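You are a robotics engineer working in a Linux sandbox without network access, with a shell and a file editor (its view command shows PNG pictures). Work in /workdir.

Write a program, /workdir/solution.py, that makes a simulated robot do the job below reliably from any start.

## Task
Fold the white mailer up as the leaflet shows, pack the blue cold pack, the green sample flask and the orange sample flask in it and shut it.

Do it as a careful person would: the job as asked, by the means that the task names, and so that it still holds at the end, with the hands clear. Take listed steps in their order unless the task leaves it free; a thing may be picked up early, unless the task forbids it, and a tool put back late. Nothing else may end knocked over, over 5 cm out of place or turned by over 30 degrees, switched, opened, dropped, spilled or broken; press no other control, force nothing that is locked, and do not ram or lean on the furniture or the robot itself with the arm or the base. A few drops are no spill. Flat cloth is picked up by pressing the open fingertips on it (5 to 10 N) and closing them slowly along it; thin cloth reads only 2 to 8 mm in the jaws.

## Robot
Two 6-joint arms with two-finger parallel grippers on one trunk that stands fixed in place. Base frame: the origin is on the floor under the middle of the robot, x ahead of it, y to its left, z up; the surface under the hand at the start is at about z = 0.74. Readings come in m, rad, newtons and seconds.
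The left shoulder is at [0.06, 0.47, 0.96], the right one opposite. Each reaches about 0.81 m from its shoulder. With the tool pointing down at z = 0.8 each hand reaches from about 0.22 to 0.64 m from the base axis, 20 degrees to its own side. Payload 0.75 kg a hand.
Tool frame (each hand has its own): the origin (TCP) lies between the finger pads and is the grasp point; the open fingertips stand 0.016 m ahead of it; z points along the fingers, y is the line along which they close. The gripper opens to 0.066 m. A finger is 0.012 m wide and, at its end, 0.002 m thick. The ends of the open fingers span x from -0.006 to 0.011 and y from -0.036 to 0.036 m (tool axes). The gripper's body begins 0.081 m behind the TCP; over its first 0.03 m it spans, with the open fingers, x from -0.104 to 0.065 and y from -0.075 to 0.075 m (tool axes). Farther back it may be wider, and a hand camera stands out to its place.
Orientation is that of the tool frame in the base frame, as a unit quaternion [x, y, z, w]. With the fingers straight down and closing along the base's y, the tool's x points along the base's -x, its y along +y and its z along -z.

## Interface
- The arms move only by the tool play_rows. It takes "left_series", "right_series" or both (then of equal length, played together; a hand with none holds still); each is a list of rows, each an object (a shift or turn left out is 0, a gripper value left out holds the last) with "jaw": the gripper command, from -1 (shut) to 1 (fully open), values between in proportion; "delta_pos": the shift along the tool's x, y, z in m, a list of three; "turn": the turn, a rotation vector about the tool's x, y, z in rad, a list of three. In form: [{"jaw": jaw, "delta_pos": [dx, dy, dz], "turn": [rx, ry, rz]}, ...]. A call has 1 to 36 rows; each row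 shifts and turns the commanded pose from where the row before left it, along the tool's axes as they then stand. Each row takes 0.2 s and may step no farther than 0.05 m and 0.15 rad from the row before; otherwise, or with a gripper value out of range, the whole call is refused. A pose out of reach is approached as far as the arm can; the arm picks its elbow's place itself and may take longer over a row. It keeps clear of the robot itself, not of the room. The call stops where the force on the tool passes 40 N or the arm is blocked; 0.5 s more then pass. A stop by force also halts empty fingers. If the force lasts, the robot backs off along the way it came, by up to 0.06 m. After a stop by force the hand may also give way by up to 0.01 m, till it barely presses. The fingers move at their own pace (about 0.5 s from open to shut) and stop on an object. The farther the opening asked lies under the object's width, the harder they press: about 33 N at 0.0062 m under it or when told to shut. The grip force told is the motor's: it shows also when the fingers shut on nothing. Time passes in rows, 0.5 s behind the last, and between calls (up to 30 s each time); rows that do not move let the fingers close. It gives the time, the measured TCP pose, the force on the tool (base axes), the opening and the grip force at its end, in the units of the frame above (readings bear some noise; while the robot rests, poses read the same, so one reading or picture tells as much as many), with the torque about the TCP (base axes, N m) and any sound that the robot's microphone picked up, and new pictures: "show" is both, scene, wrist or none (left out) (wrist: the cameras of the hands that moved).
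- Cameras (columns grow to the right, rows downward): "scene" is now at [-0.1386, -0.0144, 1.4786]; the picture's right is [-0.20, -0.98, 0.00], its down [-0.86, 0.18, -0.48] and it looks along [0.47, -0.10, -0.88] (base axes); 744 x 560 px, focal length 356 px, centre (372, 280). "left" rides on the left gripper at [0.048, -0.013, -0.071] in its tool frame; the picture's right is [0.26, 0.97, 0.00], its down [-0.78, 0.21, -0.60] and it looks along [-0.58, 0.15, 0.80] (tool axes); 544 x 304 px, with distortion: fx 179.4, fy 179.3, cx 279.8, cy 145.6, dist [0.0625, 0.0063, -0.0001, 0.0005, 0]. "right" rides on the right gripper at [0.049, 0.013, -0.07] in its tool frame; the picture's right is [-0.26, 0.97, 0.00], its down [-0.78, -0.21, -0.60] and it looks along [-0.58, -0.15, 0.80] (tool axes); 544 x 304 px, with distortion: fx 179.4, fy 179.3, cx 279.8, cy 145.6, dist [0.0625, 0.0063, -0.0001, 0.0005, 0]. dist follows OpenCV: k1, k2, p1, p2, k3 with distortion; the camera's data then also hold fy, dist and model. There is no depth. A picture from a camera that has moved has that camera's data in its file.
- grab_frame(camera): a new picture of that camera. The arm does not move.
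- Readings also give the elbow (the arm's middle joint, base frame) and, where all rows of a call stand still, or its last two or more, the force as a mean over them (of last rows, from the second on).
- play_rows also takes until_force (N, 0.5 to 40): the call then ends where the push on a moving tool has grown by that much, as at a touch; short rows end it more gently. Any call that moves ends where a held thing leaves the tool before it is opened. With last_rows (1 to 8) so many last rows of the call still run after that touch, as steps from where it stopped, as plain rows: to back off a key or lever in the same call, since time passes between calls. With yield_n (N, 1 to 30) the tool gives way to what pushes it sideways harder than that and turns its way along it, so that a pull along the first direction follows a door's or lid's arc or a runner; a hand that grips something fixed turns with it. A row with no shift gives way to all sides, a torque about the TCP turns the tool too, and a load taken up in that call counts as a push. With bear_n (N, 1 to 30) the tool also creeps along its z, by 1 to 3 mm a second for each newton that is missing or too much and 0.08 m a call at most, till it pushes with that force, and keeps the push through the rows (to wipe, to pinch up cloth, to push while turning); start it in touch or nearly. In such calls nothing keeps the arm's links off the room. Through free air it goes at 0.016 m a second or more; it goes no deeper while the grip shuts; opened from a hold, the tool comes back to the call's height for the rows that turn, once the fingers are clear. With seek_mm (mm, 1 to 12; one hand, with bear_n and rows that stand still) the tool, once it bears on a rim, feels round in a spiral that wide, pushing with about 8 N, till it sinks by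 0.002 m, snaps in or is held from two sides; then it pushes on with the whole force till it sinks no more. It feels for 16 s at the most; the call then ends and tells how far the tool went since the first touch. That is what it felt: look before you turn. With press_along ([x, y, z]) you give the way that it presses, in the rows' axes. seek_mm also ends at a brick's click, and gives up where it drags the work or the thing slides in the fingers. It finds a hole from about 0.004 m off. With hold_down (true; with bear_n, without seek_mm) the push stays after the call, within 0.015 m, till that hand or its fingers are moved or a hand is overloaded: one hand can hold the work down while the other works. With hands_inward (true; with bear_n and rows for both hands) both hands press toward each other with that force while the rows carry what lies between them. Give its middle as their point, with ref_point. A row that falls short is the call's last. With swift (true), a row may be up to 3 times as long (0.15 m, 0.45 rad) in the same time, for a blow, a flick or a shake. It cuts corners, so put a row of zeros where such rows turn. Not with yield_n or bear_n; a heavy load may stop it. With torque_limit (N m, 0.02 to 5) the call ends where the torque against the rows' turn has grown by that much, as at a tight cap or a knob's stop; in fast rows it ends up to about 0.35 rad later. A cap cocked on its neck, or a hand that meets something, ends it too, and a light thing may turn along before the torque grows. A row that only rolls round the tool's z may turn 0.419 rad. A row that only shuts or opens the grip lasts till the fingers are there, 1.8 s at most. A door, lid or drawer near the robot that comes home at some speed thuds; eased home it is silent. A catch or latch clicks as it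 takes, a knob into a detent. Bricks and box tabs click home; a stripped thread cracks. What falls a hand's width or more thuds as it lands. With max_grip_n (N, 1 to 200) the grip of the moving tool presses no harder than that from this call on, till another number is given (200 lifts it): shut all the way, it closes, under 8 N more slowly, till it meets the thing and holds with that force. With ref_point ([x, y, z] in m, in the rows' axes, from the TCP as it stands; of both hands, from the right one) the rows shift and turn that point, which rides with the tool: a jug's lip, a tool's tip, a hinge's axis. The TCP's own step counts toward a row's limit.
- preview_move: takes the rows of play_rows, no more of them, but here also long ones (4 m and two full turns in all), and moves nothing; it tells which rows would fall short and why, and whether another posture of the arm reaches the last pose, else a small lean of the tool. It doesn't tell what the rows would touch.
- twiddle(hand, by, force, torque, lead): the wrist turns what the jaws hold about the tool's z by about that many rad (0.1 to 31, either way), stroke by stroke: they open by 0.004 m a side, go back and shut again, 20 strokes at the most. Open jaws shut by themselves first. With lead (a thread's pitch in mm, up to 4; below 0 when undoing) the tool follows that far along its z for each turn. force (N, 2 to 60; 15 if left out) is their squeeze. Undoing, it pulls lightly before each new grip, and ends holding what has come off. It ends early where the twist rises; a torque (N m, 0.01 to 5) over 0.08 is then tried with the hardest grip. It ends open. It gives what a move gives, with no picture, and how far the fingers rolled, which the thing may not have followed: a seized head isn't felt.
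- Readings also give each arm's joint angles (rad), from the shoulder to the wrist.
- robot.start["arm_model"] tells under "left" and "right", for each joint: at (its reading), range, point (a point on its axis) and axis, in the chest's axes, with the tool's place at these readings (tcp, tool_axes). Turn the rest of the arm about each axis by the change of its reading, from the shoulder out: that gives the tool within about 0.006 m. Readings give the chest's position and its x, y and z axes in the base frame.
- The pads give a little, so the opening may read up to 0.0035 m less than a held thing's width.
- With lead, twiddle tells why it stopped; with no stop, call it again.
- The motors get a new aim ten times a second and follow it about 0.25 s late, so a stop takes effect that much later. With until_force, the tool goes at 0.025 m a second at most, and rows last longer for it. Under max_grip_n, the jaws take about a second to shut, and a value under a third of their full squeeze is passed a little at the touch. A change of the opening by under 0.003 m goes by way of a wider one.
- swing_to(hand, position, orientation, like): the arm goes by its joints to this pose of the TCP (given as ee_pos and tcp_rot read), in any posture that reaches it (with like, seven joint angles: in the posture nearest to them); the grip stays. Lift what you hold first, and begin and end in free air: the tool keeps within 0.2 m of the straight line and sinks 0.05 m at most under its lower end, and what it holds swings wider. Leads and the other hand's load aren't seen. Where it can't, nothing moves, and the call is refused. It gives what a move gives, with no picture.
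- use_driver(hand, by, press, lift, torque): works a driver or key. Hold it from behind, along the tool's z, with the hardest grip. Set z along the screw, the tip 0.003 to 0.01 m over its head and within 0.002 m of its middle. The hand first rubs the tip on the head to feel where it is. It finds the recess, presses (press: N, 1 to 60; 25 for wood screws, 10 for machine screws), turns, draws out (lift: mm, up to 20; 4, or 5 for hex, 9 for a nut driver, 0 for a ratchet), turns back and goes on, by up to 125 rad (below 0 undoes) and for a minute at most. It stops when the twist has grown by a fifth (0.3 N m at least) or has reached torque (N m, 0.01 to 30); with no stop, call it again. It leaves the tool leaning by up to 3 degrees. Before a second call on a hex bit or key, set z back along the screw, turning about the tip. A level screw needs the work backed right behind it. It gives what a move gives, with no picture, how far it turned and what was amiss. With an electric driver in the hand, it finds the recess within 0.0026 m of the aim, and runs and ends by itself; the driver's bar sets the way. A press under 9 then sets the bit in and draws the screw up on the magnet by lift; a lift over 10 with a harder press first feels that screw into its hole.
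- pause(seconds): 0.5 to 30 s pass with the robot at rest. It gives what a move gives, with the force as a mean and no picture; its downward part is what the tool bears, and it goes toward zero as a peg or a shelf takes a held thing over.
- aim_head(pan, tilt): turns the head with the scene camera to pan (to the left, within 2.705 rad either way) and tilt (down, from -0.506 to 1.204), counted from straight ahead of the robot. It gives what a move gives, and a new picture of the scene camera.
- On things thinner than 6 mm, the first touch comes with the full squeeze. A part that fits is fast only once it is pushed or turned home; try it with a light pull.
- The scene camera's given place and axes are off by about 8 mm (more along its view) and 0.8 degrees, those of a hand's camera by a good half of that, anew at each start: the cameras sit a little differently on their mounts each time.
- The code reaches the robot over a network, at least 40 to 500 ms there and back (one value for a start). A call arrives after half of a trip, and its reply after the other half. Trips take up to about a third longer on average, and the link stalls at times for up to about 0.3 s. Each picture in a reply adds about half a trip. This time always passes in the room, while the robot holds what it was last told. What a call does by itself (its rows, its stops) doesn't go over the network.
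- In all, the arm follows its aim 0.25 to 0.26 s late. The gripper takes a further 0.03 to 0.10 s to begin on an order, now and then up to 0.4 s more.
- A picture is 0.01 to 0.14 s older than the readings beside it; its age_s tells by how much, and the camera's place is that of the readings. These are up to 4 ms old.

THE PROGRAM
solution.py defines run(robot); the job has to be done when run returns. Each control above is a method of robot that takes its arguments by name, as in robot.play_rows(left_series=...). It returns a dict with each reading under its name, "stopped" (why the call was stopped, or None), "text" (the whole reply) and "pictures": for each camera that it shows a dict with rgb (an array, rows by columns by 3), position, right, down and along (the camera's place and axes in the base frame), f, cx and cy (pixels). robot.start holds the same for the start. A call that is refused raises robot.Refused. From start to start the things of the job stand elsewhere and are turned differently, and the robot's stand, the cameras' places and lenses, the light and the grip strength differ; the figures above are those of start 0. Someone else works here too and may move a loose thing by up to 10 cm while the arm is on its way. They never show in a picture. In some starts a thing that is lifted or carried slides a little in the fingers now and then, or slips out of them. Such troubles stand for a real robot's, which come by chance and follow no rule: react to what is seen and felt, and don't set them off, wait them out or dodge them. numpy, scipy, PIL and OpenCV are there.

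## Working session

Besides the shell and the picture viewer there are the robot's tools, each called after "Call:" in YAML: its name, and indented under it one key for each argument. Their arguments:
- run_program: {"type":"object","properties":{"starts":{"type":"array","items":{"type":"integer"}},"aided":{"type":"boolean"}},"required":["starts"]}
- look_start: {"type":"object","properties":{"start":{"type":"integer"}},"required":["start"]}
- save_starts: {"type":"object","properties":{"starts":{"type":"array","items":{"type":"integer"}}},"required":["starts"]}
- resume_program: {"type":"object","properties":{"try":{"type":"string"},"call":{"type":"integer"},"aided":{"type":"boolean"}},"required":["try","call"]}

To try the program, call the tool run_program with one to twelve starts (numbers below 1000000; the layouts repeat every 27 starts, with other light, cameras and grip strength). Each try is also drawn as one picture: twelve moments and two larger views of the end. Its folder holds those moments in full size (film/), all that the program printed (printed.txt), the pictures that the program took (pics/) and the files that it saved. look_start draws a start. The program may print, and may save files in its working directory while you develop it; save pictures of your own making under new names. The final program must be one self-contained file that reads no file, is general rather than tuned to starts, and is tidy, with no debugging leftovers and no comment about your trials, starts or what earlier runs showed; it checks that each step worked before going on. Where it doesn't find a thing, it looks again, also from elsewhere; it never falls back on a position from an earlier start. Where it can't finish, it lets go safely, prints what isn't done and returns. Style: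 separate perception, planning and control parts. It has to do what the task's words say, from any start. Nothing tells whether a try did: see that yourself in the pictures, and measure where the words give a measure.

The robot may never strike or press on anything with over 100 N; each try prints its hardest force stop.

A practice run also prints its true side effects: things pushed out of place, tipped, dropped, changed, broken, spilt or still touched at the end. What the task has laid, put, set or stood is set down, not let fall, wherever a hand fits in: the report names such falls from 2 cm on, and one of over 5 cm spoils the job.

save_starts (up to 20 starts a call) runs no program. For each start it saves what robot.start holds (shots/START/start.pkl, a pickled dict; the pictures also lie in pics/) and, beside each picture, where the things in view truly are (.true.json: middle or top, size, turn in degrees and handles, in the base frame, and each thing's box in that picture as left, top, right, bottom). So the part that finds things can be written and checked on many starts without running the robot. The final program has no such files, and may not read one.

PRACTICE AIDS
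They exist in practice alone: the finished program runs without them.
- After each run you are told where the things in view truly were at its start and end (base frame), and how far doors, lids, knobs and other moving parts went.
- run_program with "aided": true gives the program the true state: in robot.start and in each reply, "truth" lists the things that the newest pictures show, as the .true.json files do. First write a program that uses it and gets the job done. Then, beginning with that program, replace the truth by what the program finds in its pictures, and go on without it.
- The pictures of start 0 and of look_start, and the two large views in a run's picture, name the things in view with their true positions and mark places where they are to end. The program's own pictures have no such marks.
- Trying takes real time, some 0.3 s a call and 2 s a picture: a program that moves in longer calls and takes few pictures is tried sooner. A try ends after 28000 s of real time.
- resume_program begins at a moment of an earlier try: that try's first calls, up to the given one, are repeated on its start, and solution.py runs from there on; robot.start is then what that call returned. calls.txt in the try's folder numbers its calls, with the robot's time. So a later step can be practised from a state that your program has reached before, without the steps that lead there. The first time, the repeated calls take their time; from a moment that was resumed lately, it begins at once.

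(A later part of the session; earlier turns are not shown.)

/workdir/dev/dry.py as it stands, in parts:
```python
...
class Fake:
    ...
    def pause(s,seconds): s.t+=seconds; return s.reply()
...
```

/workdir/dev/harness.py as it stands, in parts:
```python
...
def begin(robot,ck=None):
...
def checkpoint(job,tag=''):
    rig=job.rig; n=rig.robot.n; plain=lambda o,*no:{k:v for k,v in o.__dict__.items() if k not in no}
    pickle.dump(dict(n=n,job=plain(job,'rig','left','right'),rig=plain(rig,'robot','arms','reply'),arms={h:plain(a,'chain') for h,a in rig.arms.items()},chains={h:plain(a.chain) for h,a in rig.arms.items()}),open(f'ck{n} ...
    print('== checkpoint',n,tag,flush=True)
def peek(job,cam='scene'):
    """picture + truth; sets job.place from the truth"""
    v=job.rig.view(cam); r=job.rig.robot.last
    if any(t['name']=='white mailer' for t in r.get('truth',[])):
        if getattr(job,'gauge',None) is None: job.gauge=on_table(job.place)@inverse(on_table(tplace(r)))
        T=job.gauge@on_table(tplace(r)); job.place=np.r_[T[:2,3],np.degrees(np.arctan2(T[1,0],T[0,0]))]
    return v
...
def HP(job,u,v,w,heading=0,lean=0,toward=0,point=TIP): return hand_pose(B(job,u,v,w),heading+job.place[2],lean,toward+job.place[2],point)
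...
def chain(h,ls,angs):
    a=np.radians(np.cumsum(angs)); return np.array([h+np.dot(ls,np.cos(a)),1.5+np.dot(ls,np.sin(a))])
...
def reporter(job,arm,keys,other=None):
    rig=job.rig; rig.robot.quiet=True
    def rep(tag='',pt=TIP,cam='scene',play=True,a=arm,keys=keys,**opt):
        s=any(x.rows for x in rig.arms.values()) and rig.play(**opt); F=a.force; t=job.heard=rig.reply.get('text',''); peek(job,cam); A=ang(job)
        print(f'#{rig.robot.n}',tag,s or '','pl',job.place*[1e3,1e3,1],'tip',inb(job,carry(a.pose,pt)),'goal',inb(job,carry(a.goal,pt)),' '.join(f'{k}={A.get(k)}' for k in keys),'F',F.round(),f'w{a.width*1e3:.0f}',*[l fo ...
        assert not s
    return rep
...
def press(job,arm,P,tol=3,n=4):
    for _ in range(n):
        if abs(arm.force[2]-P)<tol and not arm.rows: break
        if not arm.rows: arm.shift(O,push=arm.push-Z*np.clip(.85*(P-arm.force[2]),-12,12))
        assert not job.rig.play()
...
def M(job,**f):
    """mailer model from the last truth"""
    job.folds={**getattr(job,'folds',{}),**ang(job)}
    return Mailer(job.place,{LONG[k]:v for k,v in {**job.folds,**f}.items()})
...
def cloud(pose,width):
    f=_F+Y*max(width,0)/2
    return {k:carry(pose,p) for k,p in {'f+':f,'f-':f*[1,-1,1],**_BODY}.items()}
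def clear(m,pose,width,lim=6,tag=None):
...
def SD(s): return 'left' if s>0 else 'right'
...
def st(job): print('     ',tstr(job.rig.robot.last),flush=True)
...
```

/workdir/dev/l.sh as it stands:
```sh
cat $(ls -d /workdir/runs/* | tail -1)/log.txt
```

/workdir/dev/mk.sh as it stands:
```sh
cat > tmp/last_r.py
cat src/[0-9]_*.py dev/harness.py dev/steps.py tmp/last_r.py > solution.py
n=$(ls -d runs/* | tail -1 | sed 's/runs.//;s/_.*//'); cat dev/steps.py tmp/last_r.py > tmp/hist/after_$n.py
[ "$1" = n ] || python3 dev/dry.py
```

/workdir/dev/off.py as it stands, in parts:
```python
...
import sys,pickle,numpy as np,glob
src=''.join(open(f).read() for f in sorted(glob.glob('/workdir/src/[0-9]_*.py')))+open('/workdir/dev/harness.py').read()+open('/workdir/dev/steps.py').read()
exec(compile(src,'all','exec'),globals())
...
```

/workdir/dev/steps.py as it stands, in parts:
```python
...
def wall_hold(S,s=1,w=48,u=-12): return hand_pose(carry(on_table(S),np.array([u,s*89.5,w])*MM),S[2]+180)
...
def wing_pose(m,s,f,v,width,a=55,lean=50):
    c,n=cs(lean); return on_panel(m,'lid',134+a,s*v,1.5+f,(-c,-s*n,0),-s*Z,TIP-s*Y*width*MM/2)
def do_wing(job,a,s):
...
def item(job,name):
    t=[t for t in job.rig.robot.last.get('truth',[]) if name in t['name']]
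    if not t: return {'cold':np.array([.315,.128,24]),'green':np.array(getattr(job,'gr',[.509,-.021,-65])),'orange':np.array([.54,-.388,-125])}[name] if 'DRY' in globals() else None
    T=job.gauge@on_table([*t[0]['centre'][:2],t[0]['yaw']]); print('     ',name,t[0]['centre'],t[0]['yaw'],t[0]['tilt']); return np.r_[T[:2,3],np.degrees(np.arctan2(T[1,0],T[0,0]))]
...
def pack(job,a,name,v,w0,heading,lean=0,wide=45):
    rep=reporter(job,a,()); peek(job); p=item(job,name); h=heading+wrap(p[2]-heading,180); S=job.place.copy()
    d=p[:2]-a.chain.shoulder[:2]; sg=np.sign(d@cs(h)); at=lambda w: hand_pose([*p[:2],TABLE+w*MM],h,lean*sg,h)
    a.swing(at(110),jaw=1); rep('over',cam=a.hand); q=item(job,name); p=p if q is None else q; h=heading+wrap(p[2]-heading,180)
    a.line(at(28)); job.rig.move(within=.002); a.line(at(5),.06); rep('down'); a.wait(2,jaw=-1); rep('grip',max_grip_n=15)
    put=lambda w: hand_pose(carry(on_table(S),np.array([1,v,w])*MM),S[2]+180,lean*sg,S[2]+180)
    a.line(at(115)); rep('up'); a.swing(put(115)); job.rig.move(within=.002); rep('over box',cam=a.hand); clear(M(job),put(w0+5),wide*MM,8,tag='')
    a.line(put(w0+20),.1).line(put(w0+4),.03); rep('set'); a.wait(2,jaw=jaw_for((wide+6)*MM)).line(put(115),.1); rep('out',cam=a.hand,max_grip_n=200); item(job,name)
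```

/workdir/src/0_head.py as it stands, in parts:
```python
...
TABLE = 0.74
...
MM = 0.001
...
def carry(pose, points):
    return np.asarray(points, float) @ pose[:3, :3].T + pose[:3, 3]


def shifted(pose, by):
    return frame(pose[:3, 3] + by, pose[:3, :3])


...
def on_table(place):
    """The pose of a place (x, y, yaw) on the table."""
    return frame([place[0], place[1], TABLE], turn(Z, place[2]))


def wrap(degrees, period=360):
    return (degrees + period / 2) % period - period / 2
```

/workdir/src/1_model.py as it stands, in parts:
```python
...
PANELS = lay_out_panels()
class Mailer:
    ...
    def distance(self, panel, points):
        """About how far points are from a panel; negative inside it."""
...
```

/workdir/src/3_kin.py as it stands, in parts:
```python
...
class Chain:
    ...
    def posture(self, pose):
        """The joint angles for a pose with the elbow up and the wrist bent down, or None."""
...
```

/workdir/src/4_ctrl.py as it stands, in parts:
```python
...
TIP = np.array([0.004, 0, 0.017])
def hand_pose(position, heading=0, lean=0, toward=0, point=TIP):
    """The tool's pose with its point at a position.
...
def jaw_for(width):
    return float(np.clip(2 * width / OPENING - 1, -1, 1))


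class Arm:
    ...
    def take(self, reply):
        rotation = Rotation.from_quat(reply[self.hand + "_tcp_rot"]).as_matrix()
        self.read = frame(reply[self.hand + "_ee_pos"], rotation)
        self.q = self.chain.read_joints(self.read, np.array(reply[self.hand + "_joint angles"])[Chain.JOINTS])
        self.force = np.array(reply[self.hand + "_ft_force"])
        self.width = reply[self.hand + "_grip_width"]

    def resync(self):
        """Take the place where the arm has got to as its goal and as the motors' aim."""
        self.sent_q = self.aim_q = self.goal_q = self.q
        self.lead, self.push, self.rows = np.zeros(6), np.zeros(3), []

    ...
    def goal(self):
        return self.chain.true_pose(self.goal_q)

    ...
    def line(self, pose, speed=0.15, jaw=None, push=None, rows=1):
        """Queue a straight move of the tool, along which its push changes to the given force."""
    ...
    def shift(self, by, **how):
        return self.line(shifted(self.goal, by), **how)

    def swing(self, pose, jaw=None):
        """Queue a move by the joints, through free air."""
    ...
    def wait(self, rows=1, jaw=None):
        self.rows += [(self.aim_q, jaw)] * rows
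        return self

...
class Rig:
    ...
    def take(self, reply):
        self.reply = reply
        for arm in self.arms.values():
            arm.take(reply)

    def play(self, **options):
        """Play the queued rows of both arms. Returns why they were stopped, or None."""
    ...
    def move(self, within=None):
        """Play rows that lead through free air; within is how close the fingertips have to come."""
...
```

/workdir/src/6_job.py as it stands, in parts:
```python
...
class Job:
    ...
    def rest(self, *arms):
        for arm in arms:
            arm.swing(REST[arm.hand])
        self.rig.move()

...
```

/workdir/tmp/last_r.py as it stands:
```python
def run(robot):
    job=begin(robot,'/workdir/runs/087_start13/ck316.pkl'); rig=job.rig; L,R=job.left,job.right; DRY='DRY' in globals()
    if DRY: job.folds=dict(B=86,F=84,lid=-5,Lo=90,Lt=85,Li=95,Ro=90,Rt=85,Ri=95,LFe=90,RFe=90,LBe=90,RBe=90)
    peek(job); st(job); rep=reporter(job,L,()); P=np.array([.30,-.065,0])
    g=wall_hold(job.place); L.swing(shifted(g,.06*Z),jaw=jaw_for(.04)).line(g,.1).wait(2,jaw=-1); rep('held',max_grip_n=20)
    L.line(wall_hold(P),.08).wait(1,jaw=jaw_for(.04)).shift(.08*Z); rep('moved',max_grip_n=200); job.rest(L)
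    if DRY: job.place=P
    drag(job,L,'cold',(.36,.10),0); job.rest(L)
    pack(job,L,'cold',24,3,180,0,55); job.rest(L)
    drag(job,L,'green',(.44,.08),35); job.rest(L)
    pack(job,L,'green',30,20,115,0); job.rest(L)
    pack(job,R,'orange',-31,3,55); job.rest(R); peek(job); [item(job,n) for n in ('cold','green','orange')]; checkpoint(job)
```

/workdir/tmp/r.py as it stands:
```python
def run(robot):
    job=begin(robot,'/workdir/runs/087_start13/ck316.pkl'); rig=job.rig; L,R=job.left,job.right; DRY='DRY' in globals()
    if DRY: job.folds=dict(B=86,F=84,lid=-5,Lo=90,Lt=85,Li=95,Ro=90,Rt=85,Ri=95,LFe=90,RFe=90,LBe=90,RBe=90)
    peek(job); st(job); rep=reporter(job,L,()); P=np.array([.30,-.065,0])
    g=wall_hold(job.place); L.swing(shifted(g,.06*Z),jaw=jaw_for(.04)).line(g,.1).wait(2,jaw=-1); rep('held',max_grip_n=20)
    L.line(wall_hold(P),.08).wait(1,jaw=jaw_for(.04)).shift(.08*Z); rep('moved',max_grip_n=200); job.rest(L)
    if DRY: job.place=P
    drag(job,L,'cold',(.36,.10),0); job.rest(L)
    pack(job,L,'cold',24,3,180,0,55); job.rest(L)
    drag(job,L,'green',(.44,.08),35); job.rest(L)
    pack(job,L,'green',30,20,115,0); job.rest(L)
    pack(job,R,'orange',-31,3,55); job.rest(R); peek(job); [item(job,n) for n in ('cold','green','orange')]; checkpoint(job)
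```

View /workdir/runs/089_start13/film.png

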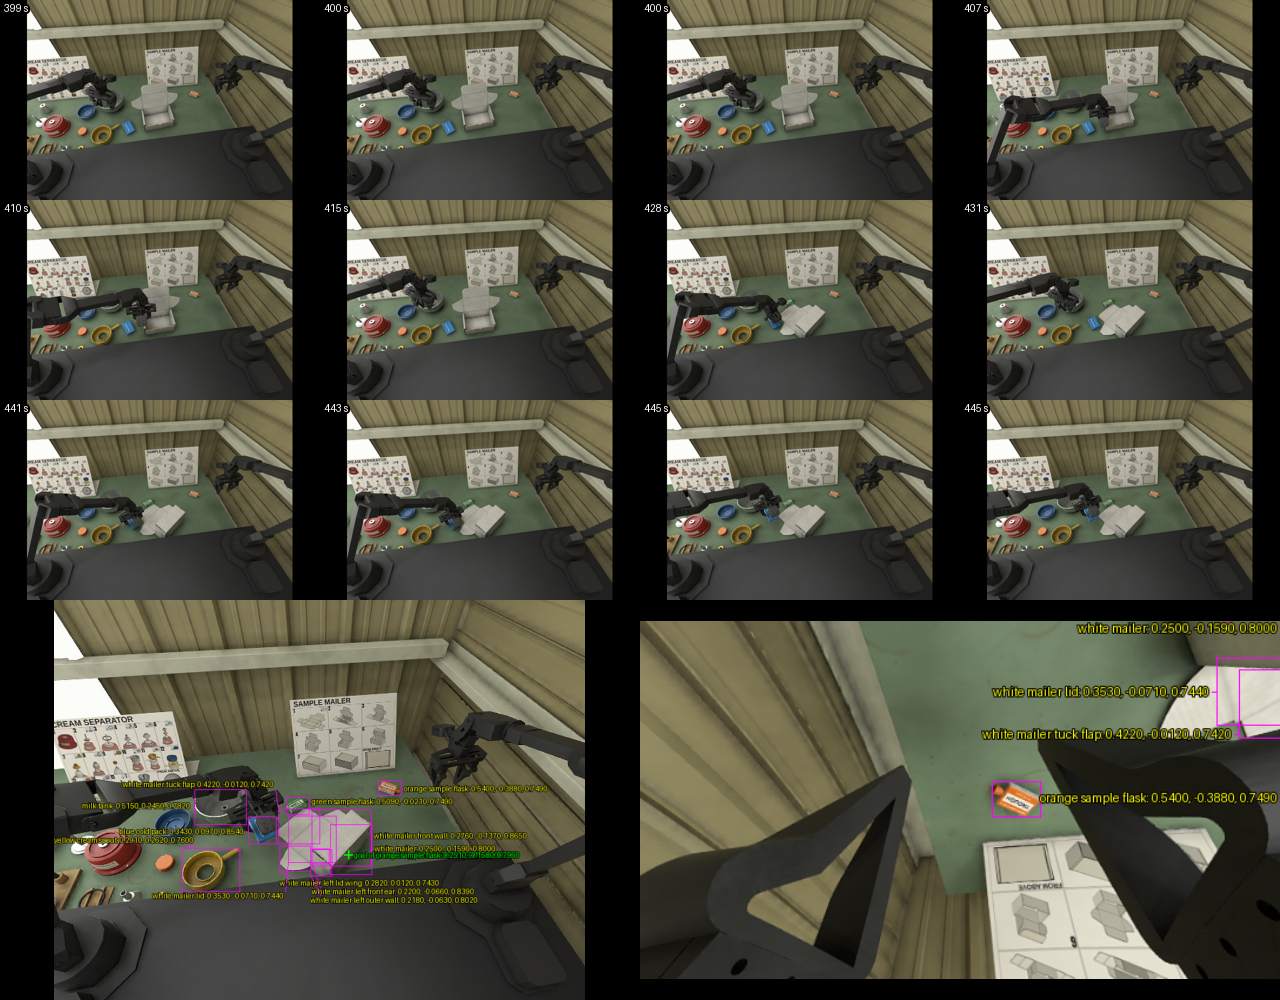

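```bash
cd /workdir; cat >> dev/steps.py <<'E'
def room(m,pose,width):
    p=np.vstack(list(cloud(pose,width).values())); return min(m.distance(n,p).min() for n in PANELS)*1e3
def drag(job,a,name,to):
    rep=reporter(job,a,()); peek(job); p=item(job,name); d=p[:2]-a.chain.shoulder[:2]; h=np.degrees(np.arctan2(d[1],d[0])); m=M(job)
    at=lambda x,y,w,dh: hand_pose([x,y,TABLE+w*MM],h+dh,np.interp(np.hypot(x-a.chain.shoulder[0],y-a.chain.shoulder[1]),(.55,.60,.64,.67,.70,.725),(0,10,20,30,40,48)),h)
    opts={dh:min(room(m,at(*q,w,dh),.028) for q in (p[:2],to) for w in (18,60)) for dh in (0,45,90,135,-135,-90,-45) if all(a.chain.posture(at(*q,18,dh)) is not None for q in (p[:2],to))}; print(opts)
    dh=max(opts,key=lambda k:min(opts[k],30)-abs(k)/20)
    a.swing(at(*p[:2],130,dh),jaw=jaw_for(.028)); rep('over',cam=a.hand); q=item(job,name); p=p if q is None else q
    a.line(at(*p[:2],26,dh)); job.rig.move(within=.004); a.line(at(*p[:2],18,dh),.04).shift(O,push=-4*Z); press(job,a,8); rep('on')
    a.line(at(*to,18,dh),.08); rep('dragged'); job.gr=[*to,-65] if name=='green' else [.509,-.021,-65]; a.shift(O,push=O).shift(.11*Z); rep('off',cam=a.hand); item(job,name)
def pack(job,a,name,v,w0,heading,lean=0,wide=45):
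    rep=reporter(job,a,()); peek(job); p=item(job,name); S=job.place.copy(); m=M(job)
    at=lambda w: hand_pose([*p[:2],TABLE+w*MM],h)
    opts={h:min(room(m,hand_pose([*p[:2],TABLE+w*MM],h),.066) for w in (5,40,80,115)) for h in (p[2],p[2]+180) if a.chain.posture(hand_pose([*p[:2],TABLE+.005],h)) is not None}; print(opts); h=max(opts,key=opts.get)
    a.swing(at(130),jaw=1); rep('over',cam=a.hand); q=item(job,name); p=p if q is None else q; h=h+wrap(p[2]-h,180)
    a.line(at(28)); job.rig.move(within=.002); a.line(at(5),.06); rep('down'); a.wait(2,jaw=-1); rep('grip',max_grip_n=15)
    put=lambda w: hand_pose(carry(on_table(S),np.array([1,v,w])*MM),S[2]+180)
    a.line(at(130)); rep('up'); a.swing(shifted(put(130),on_table(S)[:3,:3]@[-.06,np.sign(a.chain.shoulder[1])*.12,0])).line(put(115)); job.rig.move(within=.002); rep('over box',cam=a.hand); clear(M(job),put(w0+5),wide*MM,8,tag='')
    a.line(put(w0+20),.1).line(put(w0+4),.03); rep('set'); a.wait(2,jaw=jaw_for((wide+6)*MM)).line(put(115),.1).shift(on_table(S)[:3,:3]@[-.04,np.sign(a.chain.shoulder[1])*.14,.02]); rep('out',max_grip_n=200); item(job,name)
E
sed -i 's/L.line(wall_hold(P),.08).wait/L.shift(.004*Z).line(shifted(wall_hold(P),.005*Z),.08).shift(-.003*Z).wait/' tmp/r.py
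sh dev/mk.sh < tmp/r.py; grep -e clear -e '^{' tmp/dry/log.txt | cut -c1-300 | tail -30
```

```text
  File "/workdir/dev/dry.py", line 32, in <module>
    try: G['run'](f); print('dry ok, sim s',round(f.t),file=out)
         ~~~~~~~~^^^
  File "solution.py", line 1380, in run
    drag(job,L,'cold',(.36,.10),0); job.rest(L)
    ~~~~^^^^^^^^^^^^^^^^^^^^^^^^^^
TypeError: drag() takes 4 positional arguments but 5 were given
```

```bash
cd /workdir; sed -i "s/(.36,.10),0)/(.345,.11))/; s/(.44,.08),35)/(.47,.09))/; s/P=np.array(\[.30,-.065,0\])/P=np.array([.29,-.075,0])/" tmp/r.py
sh dev/mk.sh < tmp/r.py; grep -e clear -e '^{' tmp/dry/log.txt | sed 's/np.float64//g; s/\(\.[0-9]\)[0-9]*/\1/g' | cut -c1-300 | tail -30
```

```text
dry ok, sim s 112
{0: (-1.4), 45: (-1.4), 90: (-1.4), 135: (-1.4), -135: (-1.3), -90: (-1.4), -45: (-1.2)}
{(24.0): (-1.1), (204.0): (-1.2)}
   clear  f+/floor 5; f-/floor 5; f-/left top 6; f-/left inner 5; cube/lid 6
{0: (29.6), 45: (37.0), 90: (36.2), 135: (23.5), -135: (-1.4), -90: (-1.4), -45: (22.4)}
{(-65.0): (25.4), (115.0): (24.4)}
   clear  f-/left inner 8
{(-125.0): (153.7), (55.0): (153.1)}
   clear  f+/floor 5; f+/right front ear 7; f+/right back ear 7; f+/right top 4; f+/right inner 3; f-/floor 5; cube/lid 6
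```

```bash
cd /workdir; cat >> dev/steps.py <<'E'
def take_wall(job,a,s,u=-12):
    rep=reporter(job,a,()); g=wall_hold(job.place,s,u=u); a.swing(shifted(g,.07*Z),jaw=jaw_for(.04)).line(g,.1).wait(2,jaw=-1); rep('held',max_grip_n=20)
def slide_box(job,a,s,P,u=-12):
    rep=reporter(job,a,()); a.shift(.004*Z).line(shifted(wall_hold(P,s,u=u),.005*Z),.1).shift(-.003*Z); rep('slid')
    if 'DRY' in globals(): job.place=P
def leave_wall(job,a):
    a.shift(O,push=O).wait(1,jaw=jaw_for(.04)).shift(.08*Z); reporter(job,a,())('left',max_grip_n=200)
def pack(job,a,name,v,w0,wide=45):
    rep=reporter(job,a,()); peek(job); p=item(job,name); S=job.place.copy(); m=M(job)
    at=lambda w: hand_pose([*p[:2],TABLE+w*MM],h)
    opts={h:min(room(m,hand_pose([*p[:2],TABLE+w*MM],h),.066) for w in (5,40,80,115)) for h in (p[2],p[2]+180) if a.chain.posture(hand_pose([*p[:2],TABLE+.005],h)) is not None}; print(opts); h=max(opts,key=lambda h:min(opts[h],30)-abs(wrap(h-130))/20)
    via=hand_pose([.27,-.13 if p[1]>-.3 else -.42,TABLE+.27],130)
    a.swing(via,jaw=1).swing(at(270)).line(at(110)); rep('over',cam=a.hand); q=item(job,name); p=p if q is None else q; h=h+wrap(p[2]-h,180)
    a.line(at(28)); job.rig.move(within=.002); a.line(at(5),.06); rep('down'); a.wait(2,jaw=-1); rep('grip',max_grip_n=15)
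    put=lambda w,u=1: hand_pose(carry(on_table(S),np.array([u,v,w])*MM),S[2]+180)
    a.line(at(270)); rep('up'); a.swing(put(270,-20)).line(put(115)); job.rig.move(within=.002); rep('over box',cam=a.hand); clear(M(job),put(w0+5),wide*MM,8,tag='')
    a.line(put(w0+20),.1).line(put(w0+4),.03); rep('set'); a.wait(2,jaw=jaw_for((wide+6)*MM)).line(put(115),.1).line(put(270,-20)); rep('out',max_grip_n=200); item(job,name)
E
sed -i "s/job.gr=\[\*to,-65\] if name=='green' else \[.509,-.021,-65\];/job.gr={**getattr(job,'gr',{}),name:[*to,p[2]]};/; s/np.array(getattr(job,'gr',\[.509,-.021,-65\]))/np.array([.509,-.021,-65])/; s/    if not t: return {'cold'/    if not t and 'DRY' in globals() and name in getattr(job,'gr',{}): return np.array(job.gr[name])\n    if not t: return {'cold'/" dev/steps.py
cat > tmp/r.py <<'E'
def run(robot):
    job=begin(robot,'/workdir/runs/087_start13/ck316.pkl'); rig=job.rig; L,R=job.left,job.right; DRY='DRY' in globals()
    if DRY: job.folds=dict(B=86,F=84,lid=-5,Lo=90,Lt=85,Li=95,Ro=90,Rt=85,Ri=95,LFe=90,RFe=90,LBe=90,RBe=90)
    peek(job); st(job); Q=np.array([.34,-.28,0]); P=np.array([.335,-.09,0])
    R.swing(hand_pose([.30,-.30,.95],150)); take_wall(job,R,-1); slide_box(job,R,-1,Q); leave_wall(job,R); R.shift(.1*Z-.03*X); rig.move()
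    drag(job,L,'cold',(.38,-.02)); job.rest(L)
    pack(job,R,'cold',24,3,55)
    drag(job,L,'green',(.38,-.02)); job.rest(L)
    pack(job,R,'green',-31,3)
    pack(job,R,'orange',20,20); peek(job,'right'); [item(job,n) for n in ('cold','green','orange')]
    take_wall(job,R,-1); slide_box(job,R,-1,P); checkpoint(job)
E
sh dev/mk.sh < tmp/r.py; grep -e clear -e '^{' tmp/dry/log.txt | sed 's/np.float64//g; s/\(\.[0-9]\)[0-9]*/\1/g' | cut -c1-300 | tail -30
```

```text
    ~~~~^^^^^^^^^^^^^^^^^^^^^^
  File "solution.py", line 1386, in pack
    a.swing(via,jaw=1).swing(at(270)).line(at(110)); rep('over',cam=a.hand); q=item(job,name); p=p if q is None else q; h=h+wrap(p[2]-h,180)
    ~~~~~~~~~~~~~~~~~~~~~~~~^^^^^^^^^
  File "solution.py", line 583, in swing
    raise Trouble(f"the {self.hand} hand cannot reach {pose[:3, 3].round(3)}")
sol.Trouble: the right hand cannot reach [ 0.4 -0.   1. ]

{0: (13.4), 45: (49.8), 90: (52.2), 135: (64.4), -135: (55.0), -90: (48.9), -45: (32.7)}
{(24.0): (40.8), (204.0): (40.9)}
```

```bash
cd /workdir; python3 - <<'E'
s=open('dev/steps.py').read()
s=s.replace("via=hand_pose([.27,-.13 if p[1]>-.3 else -.42,TABLE+.27],130)","via=hand_pose([.29,-.10,TABLE+.125],160) if p[1]>-.3 else hand_pose([.34,-.44,TABLE+.28],160); H=125 if p[1]>-.3 else 260")
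s=s.replace("a.swing(via,jaw=1).swing(at(270)).line(at(110))","a.swing(via,jaw=1).swing(at(H)).line(at(110))").replace("a.line(at(270)); rep('up'); a.swing(put(270,-20)).line(put(115))","a.line(at(H)); rep('up'); a.swing(via).swing(put(140,-20)).line(put(115))").replace(".line(put(270,-20)); rep('out'",".line(put(140,-20)); rep('out'")
open('dev/steps.py','w').write(s)
E
sed -i 's/R.shift(.1\*Z-.03\*X)/R.shift(.03*Z-.03*X)/' tmp/r.py
sh dev/mk.sh < tmp/r.py; grep -e clear -e '^{' tmp/dry/log.txt | sed 's/np.float64//g; s/\(\.[0-9]\)[0-9]*/\1/g' | cut -c1-300 | tail -30
```

```text
dry ok, sim s 96
{0: (13.4), 45: (49.8), 90: (52.2), 135: (64.4), -135: (55.0), -90: (48.9), -45: (32.7)}
{(24.0): (40.8), (204.0): (40.9)}
   clear  f+/floor 5; f-/floor 5; f-/left top 6; f-/left inner 5; cube/lid 6
{0: (22.2), 45: (48.4), 90: (54.0), 135: (63.8), -135: (51.8), -90: (49.4), -45: (22.0)}
{(-65.0): (-1.3), (115.0): (56.7)}
   clear  f+/floor 5; f+/right front ear 7; f+/right back ear 7; f+/right top 4; f+/right inner 3; f-/floor 5; cube/lid 6
{(-125.0): (33.9), (55.0): (37.0)}
   clear  
```

Call:
resume_program:
  try: "087_start13"
  call: 316
  aided: true

```text
start 13: the program crashed; ended at 496 s after 71 calls; force stops 0; side effects: none; picture: runs/090_start13/film.png
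truly, at the start (base frame, m): white mailer middle [0.295, -0.243, 0.741], turned -92.0 degrees; blue cold pack middle [0.355, 0.093, 0.748], turned 11.0 degrees; white mailer inside top [0.299, -0.243, 0.743], turned -92.0 degrees; green sample flask middle [0.508, -0.024, 0.749], turned -65.0 degrees; orange sample flask middle [0.545, -0.453, 0.749], turned -124.0 degrees; white mailer right back ear middle [0.386, -0.362, 0.741], turned to 0.0 degrees (shut 90.0, open 0.0); white mailer right lid wing middle [0.482, -0.359, 0.741], turned to 0.0 degrees (shut 90.0, open 0.0); white mailer left inner wall middle [0.303, -0.031, 0.741], turned to 0.0 degrees (shut 90.0, open 0.0); white mailer left wall top middle [0.301, -0.071, 0.741], turned to 0.0 degrees (shut 90.0, open 0.0); white mailer left outer wall middle [0.3, -0.112, 0.741], turned to -0.0 degrees (shut 90.0, open 0.0); white mailer right wall top middle [0.289, -0.414, 0.741], turned to 0.0 degrees (shut 90.0, open 0.0); white mailer right outer wall middle [0.291, -0.374, 0.741], turned to -0.0 degrees (shut 90.0, open 0.0); white mailer right inner wall middle [0.288, -0.455, 0.741], turned to 0.0 degrees (shut 90.0, open 0.0); white mailer back wall middle [0.392, -0.246, 0.741], turned to -0.0 degrees (shut 90.0, open 0.0); white mailer lid middle [0.487, -0.249, 0.741], turned to -0.0 degrees (shut 90.0, open 0.0); white mailer left front ear middle [0.204, -0.123, 0.741], turned to -0.0 degrees (shut 90.0, open 0.0)
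truly, at the end (base frame, m): white mailer middle [0.335, -0.279, 0.741], turned -90.0 degrees; blue cold pack middle [0.337, -0.244, 0.751], turned 2.0 degrees; white mailer inside top [0.339, -0.279, 0.743], turned -90.0 degrees; green sample flask middle [0.342, -0.309, 0.752], turned 0.0 degrees; white mailer lid middle [0.407, -0.28, 0.873], turned to -5.0 degrees (shut 90.0, open 0.0); white mailer right wall top middle [0.335, -0.37, 0.817], turned to 84.3 degrees (shut 90.0, open 0.0); white mailer right lid wing middle [0.408, -0.39, 0.873], turned to -0.8 degrees (shut 90.0, open 0.0); white mailer tuck flap middle [0.421, -0.28, 0.963], turned to 0.5 degrees (shut 90.0, open 0.0); white mailer front wall middle [0.272, -0.279, 0.778], turned to 83.8 degrees (shut 90.0, open 0.0); white mailer right inner wall middle [0.335, -0.366, 0.78], turned to 95.2 degrees (shut 90.0, open 0.0); white mailer right outer wall middle [0.335, -0.373, 0.779], turned to 89.6 degrees (shut 90.0, open 0.0); white mailer left wall top middle [0.336, -0.189, 0.817], turned to 84.4 degrees (shut 90.0, open 0.0); white mailer back wall middle [0.397, -0.28, 0.779], turned to 86.5 degrees (shut 90.0, open 0.0); white mailer left inner wall middle [0.336, -0.193, 0.78], turned to 95.0 degrees (shut 90.0, open 0.0); white mailer left lid wing middle [0.403, -0.17, 0.873], turned to 9.1 degrees (shut 90.0, open 0.0); white mailer left front ear middle [0.299, -0.189, 0.78], turned to 89.5 degrees (shut 90.0, open 0.0)
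truly, parts that move: white mailer right back ear turns from 90 (shut) to 0 (open) degrees: 0 at the start, 0 to 0 on the way, 0 at the end; white mailer right lid wing turns from 90 (shut) to 0 (open) degrees: 0 at the start, -0.8 to 0 on the way, -0.8 at the end; white mailer left inner wall turns from 90 (shut) to 0 (open) degrees: 0 at the start, 0 to 95 on the way, 95 at the end; white mailer left wall top turns from 90 (shut) to 0 (open) degrees: 0 at the start, 0 to 84.4 on the way, 84.4 at the end; white mailer left outer wall turns from 90 (shut) to 0 (open) degrees: -0 at the start, -0 to 89.6 on the way, 89.6 at the end; white mailer right wall top turns from 90 (shut) to 0 (open) degrees: 0 at the start, 0 to 85.1 on the way, 84.3 at the end; white mailer right outer wall turns from 90 (shut) to 0 (open) degrees: -0 at the start, -0 to 89.7 on the way, 89.6 at the end; white mailer right inner wall turns from 90 (shut) to 0 (open) degrees: 0 at the start, 0 to 95.3 on the way, 95.2 at the end
Traceback (most recent call last):
  File "solution.py", line 1400, in run
    pack(job,R,'orange',20,20); peek(job,'right'); [item(job,n) for n in ('cold','green','orange')]
    ~~~~^^^^^^^^^^^^^^^^^^^^^^
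  File "solution.py", line 1384, in pack
    opts={h:min(room(m,hand_pose([*p[:2],TABLE+w*MM],h),.066) for w in (5,40,80,115)) for h in (p[2],p[2]+180) if a.chain.posture(hand_pose([*p[:2],TABLE+.005],h)) is not None}; print(opts); h=max(opts,key=lambda h:min(opts[h],30)-abs(wrap(h-130))/20)
                                                                                                ~^^^
TypeError: 'NoneType' object is not subscriptable
```

```bash
cd /workdir; sh dev/l.sh | grep -v '^{' | cut -c1-200
```

```text
#317 t0 grab scene base [0.341, -0.064, 0.741] yaw 4 tilt 0 | LFe=90 Lo=90 Lt=84 Li=95 lid=-5 Lw=9 Rw=-1 flap=0 
      base [0.341, -0.064, 0.741] yaw 4 tilt 0 | LFe=90 Lo=90 Lt=84 Li=95 lid=-5 Lw=9 Rw=-1 flap=0
#319 held  pl [346.3 -62.    4.4] tip [-13.9 -91.   47.1] goal [-12.8 -89.5  48. ]  F [-3. -4.  2.] w8
#321 slid  pl [ 341.7 -277.4    0.1] tip [-14.4 -90.8  49.9] goal [-13.8 -92.   50. ]  F [0. 2. 3.] w8
#323 left  pl [ 340.8 -277.7   -0.2] tip [-13.9 -91.3 129.4] goal [-12.5 -91.8 130. ]  F [-1.  0. -5.] w40
      cold [0.315, 0.128, 0.748] 24.0 0
#327 over  pl [ 340.8 -277.7   -0.2] tip [-22.8 407.4 132.1] goal [-21.9 407.4 130. ]  F [-5.  8. -1.] w38
      cold [0.315, 0.128, 0.748] 24.0 0
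#331 on  pl [ 340.8 -277.7   -0.2] tip [-22.5 407.8  15.7] goal [-21.9 407.4  18. ]  F [ 2. -2.  7.] w28
#333 dragged  pl [ 340.9 -277.6   -0.3] tip [ 40.6 261.1  16.9] goal [ 37.9 257.8  18. ]  F [-8. 12.  8.] w28
#335 off  pl [ 340.9 -277.6   -0.3] tip [ 37.7 260.4 122.3] goal [ 37.9 257.8 128. ]  F [-0.  2. -4.] w28
      cold [0.379, -0.02, 0.748] 24.0 0
      cold [0.379, -0.02, 0.748] 24.0 0
#339 over  pl [ 340.7 -277.5   -0.5] tip [ 42.2 257.9 107.3] goal [ 41.5 259.7 110. ]  F [-2. -1.  2.] w66
      cold [0.379, -0.02, 0.748] 24.0 0
#343 down  pl [ 340.7 -277.5   -0.5] tip [ 41.9 259.8   3.8] goal [ 41.5 259.7   5. ]  F [1. 0. 2.] w66
#345 grip  pl [ 340.7 -277.5   -0.5] tip [ 40.3 260.    2.1] goal [ 41.5 259.7   5. ]  F [-5. -6.  4.] w55
#347 up  pl [ 340.7 -277.5   -0.5] tip [ 38.4 259.4 117.3] goal [ 41.5 259.7 125. ]  F [ 1. -1. -5.] w55
#350 over box  pl [ 340.7 -277.5   -0.5] tip [  0.9  23.7 114.3] goal [  1.   23.8 115. ]  F [-6. -4. -0.] w55
   clear  f+/floor 5; f-/floor 5; f-/left top 7; f-/left inner 6; cube/lid 5
#352 set  pl [ 340.9 -277.6   -0.3] tip [ 3.  24.2  8.3] goal [ 0.8 23.9  7. ]  F [1. 0. 2.] w55
#354 out  pl [ 340.7 -277.5   -0.5] tip [-18.3  24.7 141.4] goal [-20.   23.6 140. ]  F [ 7.  5. -2.] w61
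      cold [0.338, -0.255, 0.751] 0.0 0
      green [0.509, -0.021, 0.749] -63.0 0
#357 over  pl [ 340.7 -277.5   -0.5] tip [169.1 261.6 124.2] goal [171.5 259.9 130. ]  F [-11.  12.  -1.] w28
      green [0.509, -0.021, 0.749] -63.0 0
#360 on  pl [ 340.7 -277.5   -0.5] tip [170.5 259.4  18.4] goal [171.5 259.9  18. ]  F [-6.  6.  9.] w28
#362 dragged  pl [ 340.7 -277.5   -0.5] tip [ 35.6 259.4  17.3] goal [ 37.2 257.8  18. ]  F [-8. 13.  2.] w28
#364 off  pl [ 340.7 -277.5   -0.5] tip [ 35.8 259.2 119.8] goal [ 37.2 257.8 128. ]  F [ 0. -1. -5.] w28
      green [0.38, -0.018, 0.749] -64.0 0
      green [0.38, -0.018, 0.749] -64.0 0
#368 over  pl [ 340.7 -277.5   -0.5] tip [ 45.9 262.2 109.9] goal [ 42.5 261.7 110. ]  F [0. 1. 3.] w66
      green [0.38, -0.018, 0.749] -64.0 0
#375 down  pl [ 340.7 -277.5   -0.5] tip [ 43.7 265.7  12.3] goal [ 42.5 261.7   5. ]  F [1. 2. 3.] w66
#377 grip  pl [ 340.7 -277.5   -0.5] tip [ 41.2 263.    7.9] goal [ 42.5 261.7   5. ]  F [ -9. -12.   2.] w45
#379 up  pl [ 340.7 -277.5   -0.5] tip [ 40.2 263.1 125.7] goal [ 42.5 261.7 125. ]  F [ 0.  1. -4.] w45
#382 over box  pl [ 340.9 -277.6   -0.3] tip [  1.3 -30.4 114.8] goal [  0.7 -30.9 115. ]  F [-6. -4. -0.] w45
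   clear  f+/floor 5; f+/right front ear 8; f+/right back ear 8; f+/right top 5; f+/right inner 4; f-/floor 5; cube/lid 5
#384 set  pl [ 340.9 -277.6   -0.3] tip [  2.8 -30.3  12. ] goal [  0.7 -30.9   7. ]  F [-2. -4. 15.] w45
#386 out  pl [ 340.8 -277.7   -0.2] tip [-19.  -30.8 141.3] goal [-20.2 -30.6 140. ]  F [ 8.  2. -2.] w51
      green [0.342, -0.309, 0.752] 0.0 0
```

```bash
cd /workdir; cat >> dev/steps.py <<'E'
def refresh(job,n):
    job.rig.robot.n=n
    if 'DRY' in globals(): return
    job.rig.take(job.rig.robot.pause(seconds=.5))
    for a in job.rig.arms.values(): a.resync()
E
python3 - <<'E'
s=open('/workdir/dev/steps.py').read()
s=s.replace("    if not t: return {'cold'","    if not t and name=='orange': return np.array([.545,-.386,-125])\n    if not t: return {'cold'")
open('/workdir/dev/steps.py','w').write(s)
E
cat > tmp/r.py <<'E'
def run(robot):
    job=begin(robot,'/workdir/runs/087_start13/ck316.pkl'); rig=job.rig; L,R=job.left,job.right; DRY='DRY' in globals(); refresh(job,387)
    job.folds=dict(B=86,F=84,lid=-5,Lo=90,Lt=85,Li=95,Ro=90,Rt=85,Ri=95,LFe=90,RFe=90,LBe=90,RBe=90)
    if DRY: job.place=np.array([.34,-.28,0])
    peek(job); st(job); P=np.array([.335,-.09,0])
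    pack(job,R,'orange',20,20); peek(job,'right'); [item(job,n) for n in ('cold','green','orange')]
    take_wall(job,R,-1); slide_box(job,R,-1,P); R.shift(O,push=-4*Z); rig.play(); checkpoint(job)
    do_wing(job,L,1); checkpoint(job)
E
sh dev/mk.sh < tmp/r.py
```

```text
dry ok, sim s 46
```

Call:
resume_program:
  try: "090_start13"
  call: 387
  aided: true

```text
start 13: the program ran to its end; ended at 557 s after 44 calls; force stops 0; side effects: sample box right side is still touched; sample box right inner is still touched; picture: runs/091_start13/film.png
truly, at the start (base frame, m): white mailer middle [0.295, -0.243, 0.741], turned -92.0 degrees; blue cold pack middle [0.355, 0.093, 0.748], turned 11.0 degrees; white mailer inside top [0.299, -0.243, 0.743], turned -92.0 degrees; green sample flask middle [0.508, -0.024, 0.749], turned -65.0 degrees; orange sample flask middle [0.545, -0.453, 0.749], turned -124.0 degrees; white mailer right back ear middle [0.386, -0.362, 0.741], turned to 0.0 degrees (shut 90.0, open 0.0); white mailer right lid wing middle [0.482, -0.359, 0.741], turned to 0.0 degrees (shut 90.0, open 0.0); white mailer left inner wall middle [0.303, -0.031, 0.741], turned to 0.0 degrees (shut 90.0, open 0.0); white mailer left wall top middle [0.301, -0.071, 0.741], turned to 0.0 degrees (shut 90.0, open 0.0); white mailer left outer wall middle [0.3, -0.112, 0.741], turned to -0.0 degrees (shut 90.0, open 0.0); white mailer right wall top middle [0.289, -0.414, 0.741], turned to 0.0 degrees (shut 90.0, open 0.0); white mailer right outer wall middle [0.291, -0.374, 0.741], turned to -0.0 degrees (shut 90.0, open 0.0); white mailer right inner wall middle [0.288, -0.455, 0.741], turned to 0.0 degrees (shut 90.0, open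 0.0); white mailer back wall middle [0.392, -0.246, 0.741], turned to -0.0 degrees (shut 90.0, open 0.0); white mailer lid middle [0.487, -0.249, 0.741], turned to -0.0 degrees (shut 90.0, open 0.0); white mailer left front ear middle [0.204, -0.123, 0.741], turned to -0.0 degrees (shut 90.0, open 0.0)
truly, at the end (base frame, m): white mailer middle [0.321, -0.09, 0.742], turned -87.0 degrees; blue cold pack middle [0.32, -0.056, 0.752], turned 6.0 degrees; white mailer inside top [0.325, -0.09, 0.743], turned -87.0 degrees; green sample flask middle [0.329, -0.12, 0.752], turned 4.0 degrees; orange sample flask middle [0.322, -0.071, 0.769], turned 3.0 degrees; white mailer right wall top middle [0.327, -0.18, 0.817], turned to 84.0 degrees (shut 90.0, open 0.0); white mailer right inner wall middle [0.326, -0.177, 0.78], turned to 96.4 degrees (shut 90.0, open 0.0); white mailer right outer wall middle [0.327, -0.183, 0.779], turned to 89.9 degrees (shut 90.0, open 0.0); white mailer right front ear middle [0.29, -0.182, 0.781], turned to 89.6 degrees (shut 90.0, open 0.0); white mailer left lid wing middle [0.361, 0.021, 0.873], turned to 19.9 degrees (shut 90.0, open 0.0); white mailer right lid wing middle [0.384, -0.197, 0.874], turned to -1.4 degrees (shut 90.0, open 0.0); white mailer front wall middle [0.258, -0.094, 0.779], turned to 83.7 degrees (shut 90.0, open 0.0); white mailer back wall middle [0.38, -0.087, 0.779], turned to 91.0 degrees (shut 90.0, open 0.0); white mailer left wall top middle [0.316, 0.0, 0.817], turned to 84.3 degrees (shut 90.0, open 0.0); white mailer lid middle [0.376, -0.087, 0.874], turned to 1.5 degrees (shut 90.0, open 0.0); white mailer left back ear middle [0.348, 0.002, 0.777], turned to 89.5 degrees (shut 90.0, open 0.0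)
truly, parts that move: white mailer right back ear turns from 90 (shut) to 0 (open) degrees: 0 at the start, 0 to 0 on the way, 0 at the end; white mailer right lid wing turns from 90 (shut) to 0 (open) degrees: 0 at the start, -6.7 to 0 on the way, -1.4 at the end; white mailer left inner wall turns from 90 (shut) to 0 (open) degrees: 0 at the start, 0 to 95 on the way, 95 at the end; white mailer left wall top turns from 90 (shut) to 0 (open) degrees: 0 at the start, 0 to 84.4 on the way, 84.3 at the end; white mailer left outer wall turns from 90 (shut) to 0 (open) degrees: -0 at the start, -0 to 89.6 on the way, 89.6 at the end; white mailer right wall top turns from 90 (shut) to 0 (open) degrees: 0 at the start, 0 to 85.1 on the way, 84 at the end; white mailer right outer wall turns from 90 (shut) to 0 (open) degrees: -0 at the start, -0 to 90.3 on the way, 89.9 at the end; white mailer right inner wall turns from 90 (shut) to 0 (open) degrees: 0 at the start, 0 to 96.4 on the way, 96.4 at the end
```

```bash
cd /workdir; sh dev/l.sh | grep -v '^{' | cut -c1-200
```

```text
#388 t497 paus 
#389 t0 grab scene base [0.335, -0.279, 0.741] yaw 0 tilt 0 | F=84 B=86 RFe=90 Lt=84 Ro=90 Rt=84 Ri=95 lid=-5 Lw=9 Rw=-1 flap=0 
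      base [0.335, -0.279, 0.741] yaw 0 tilt 0 | F=84 B=86 RFe=90 Lt=84 Ro=90 Rt=84 Ri=95 lid=-5 Lw=9 Rw=-1 flap=0
      orange [0.54, -0.388, 0.749] -125.0 0
#392 over  pl [ 340.7 -277.7    0.1] tip [ 201.5 -108.2  109.6] goal [ 205.  -108.5  110. ]  F [ 0. -0.  4.] w66
      orange [0.54, -0.388, 0.749] -125.0 0
#398 down  pl [ 340.7 -277.7    0.1] tip [ 204.3 -109.5    7.5] goal [ 205.  -108.5    5. ]  F [-3. -0.  3.] w66
#400 grip  pl [ 340.7 -277.7    0.1] tip [ 203.1 -109.6    6.2] goal [ 205.  -108.5    5. ]  F [-6. -2.  3.] w44
#402 up  pl [ 340.7 -277.7    0.1] tip [ 204.2 -109.2  253.6] goal [ 205.  -108.5  260. ]  F [ 1.  1. -4.] w44
#405 over box  pl [ 340.7 -277.5   -0.5] tip [  1.7  19.7 115.1] goal [  1.   19.8 115. ]  F [-6. -3.  1.] w44
   clear  cube/lid 7
#407 set  pl [ 340.9 -277.6   -0.3] tip [ 3.3 20.1 25.6] goal [ 0.8 19.9 24. ]  F [1. 0. 3.] w44
#409 out  pl [ 340.7 -277.5   -0.5] tip [-18.   20.6 141. ] goal [-20.   19.6 140. ]  F [ 7.  4. -1.] w51
      orange [0.338, -0.259, 0.769] -1.0 0
      cold [0.337, -0.244, 0.751] 2.0 0
      green [0.342, -0.309, 0.752] 0.0 0
      orange [0.338, -0.259, 0.769] -1.0 0
#412 held  pl [ 341.6 -275.7   -0.5] tip [-12.6 -90.   46.8] goal [-12.9 -91.3  48. ]  F [2. 1. 1.] w9
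#414 slid  pl [336.4 -92.2   0.1] tip [-12.5 -89.8  49.4] goal [-13.5 -87.2  50. ]  F [-3. -7.  2.] w9
== checkpoint 415 
#417 (-30, 130)  pl [336.4 -91.2   0.1] tip [ 99.8 127.6 126.8] goal [101.4 129.  126.3] Lw=9.1 lid=-5.0 B=86.5 F=83.7 flap=None F [-9.  7.  2.] w0
   clear  
#419 (22, 121)  pl [336.4 -91.2   0.1] tip [ 56.2 124.  132.4] goal [ 49.9 120.  134. ] Lw=26.2 lid=None B=86.5 F=83.7 flap=None F [11. -5. -4.] w10
   clear  f-/left wing -1
#421 (42, 88)  pl [333.4 -91.3   1.2] tip [ 47.4  95.8 136.5] goal [ 34.8  86.4 137. ] Lw=30.7 lid=5.7 B=90.2 F=83.7 flap=None F [-7. 11.  2.] w66
   clear  f-/left wing -1
#423 (34, 48)  pl [332.4 -92.3   1.2] tip [ 59.9  57.4 136. ] goal [ 42.9  47.2 135.8] Lw=20.7 lid=6.6 B=90.9 F=83.7 flap=0.5 F [-7. 10.  2.] w66
   clear  f-/lid -1; f-/left wing -1
#425 (1.5, 46)  pl [332.3 -92.    1.4] tip [ 78.8  45.6 130.6] goal [ 75.3  44.  131. ] Lw=19.9 lid=1.0 B=90.9 F=83.7 flap=0.5 F [1. 2. 2.] w5
   clear  
#427 (1.5, 46)  pl [332.3 -91.8   1.4] tip [ 79.1  45.2 130.3] goal [ 75.3  43.8 131. ] Lw=19.9 lid=1.0 B=90.9 F=83.7 flap=0.5 F [ 2. -2.  1.] w0
   clear  
#429 (40, 55)  pl [323.4 -88.6   5.5] tip [ 59.4  50.1 134.1] goal [ 49.8  46.9 136.7] Lw=19.9 lid=6.2 B=91.0 F=83.7 flap=0.5 F [12. -9. -4.] w66
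   clear  f-/lid -1; f-/flap 0; f-/left wing -1
#431 (42, 150)  pl [326.4 -88.6   3.6] tip [ 50.5 143.4 136.5] goal [ 49.1 143.5 137. ] Lw=19.9 lid=1.5 B=91.0 F=83.7 flap=None F [ 9. -7. -4.] w66
   clear  
      base [0.321, -0.09, 0.742] yaw 3 tilt 0 | F=84 B=91 RFe=90 LBe=90 Lt=84 Ro=90 Rt=84 Ri=96 lid=2 Lw=20 Rw=-1
== checkpoint 431 
```

```bash
cd /workdir; cat >> dev/steps.py <<'E'
def hold_lid(job,a,s):
    rep=reporter(job,a,('Lw','Rw','lid','B')); m=M(job); g=wing_pose(m,s,1.5,70,0,60,45)
    a.line(shifted(g,-.085*g[:3,2]),jaw=jaw_for(.05)).line(g,.1); rep('around'); clear(M(job),a.pose,a.width,3,tag='')
    a.wait(2,jaw=-1); rep('lid held',max_grip_n=200)
def do_wing(job,a,s,stay=False):
    k=SD(s)[0].upper(); rep=reporter(job,a,(k+'w','lid','B','F','flap')); m=M(job)
    def go(*pts,speed=.08,tag=None,**o):
        for f,v,width in pts: a.line(wing_pose(m,s,f,v,width),speed,jaw=jaw_for(width*MM))
        rep(tag or (f,v),TIP-s*Y*width*MM/2,**o); clear(M(job),a.pose,a.width,1,tag='')
    go((-30,185,0),(-30,130,0),speed=.15)
    go((0,130,0),(24,121,10))
    go((39,107,40),(45,88,66))
    go((43,66,66),(35,48,66))
    go((24,44,46),(12,44,22),(1.5,44,0),speed=.04)
    go((1.5,44,0),(1.5,44,0),(1.5,44,0))
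def leave_wing(job,a,s):
    k=SD(s)[0].upper(); rep=reporter(job,a,('Lw','Rw','lid','B','F','flap')); m=M(job)
    for f,v,width in ((22,44,44),(40,55,66),(45,90,66),(45,150,66)): a.line(wing_pose(m,s,f,v,width),.06,jaw=jaw_for(width*MM))
    rep('left'); st(job)
E
cat > tmp/r.py <<'E'
def run(robot):
    job=begin(robot,'/workdir/runs/091_start13/ck415.pkl'); rig=job.rig; L,R=job.left,job.right; DRY='DRY' in globals()
    peek(job); leave_wall(job,R); R.swing(HP(job,20,-200,190,120,20,90)); hold_lid(job,R,-1)
    L.swing(shifted(wing_pose(M(job),1,-30,185,0),.03*Z),jaw=-1); do_wing(job,L,1); checkpoint(job)
    R.wait(1,jaw=jaw_for(.03)).shift(-.09*R.goal[:3,2]).line(wing_pose(M(job),-1,0,200,0,90)); do_wing(job,R,-1); checkpoint(job)
    leave_wing(job,R,-1); leave_wing(job,L,1); checkpoint(job)
E
sh dev/mk.sh < tmp/r.py
```

```text
dry ok, sim s 34
```

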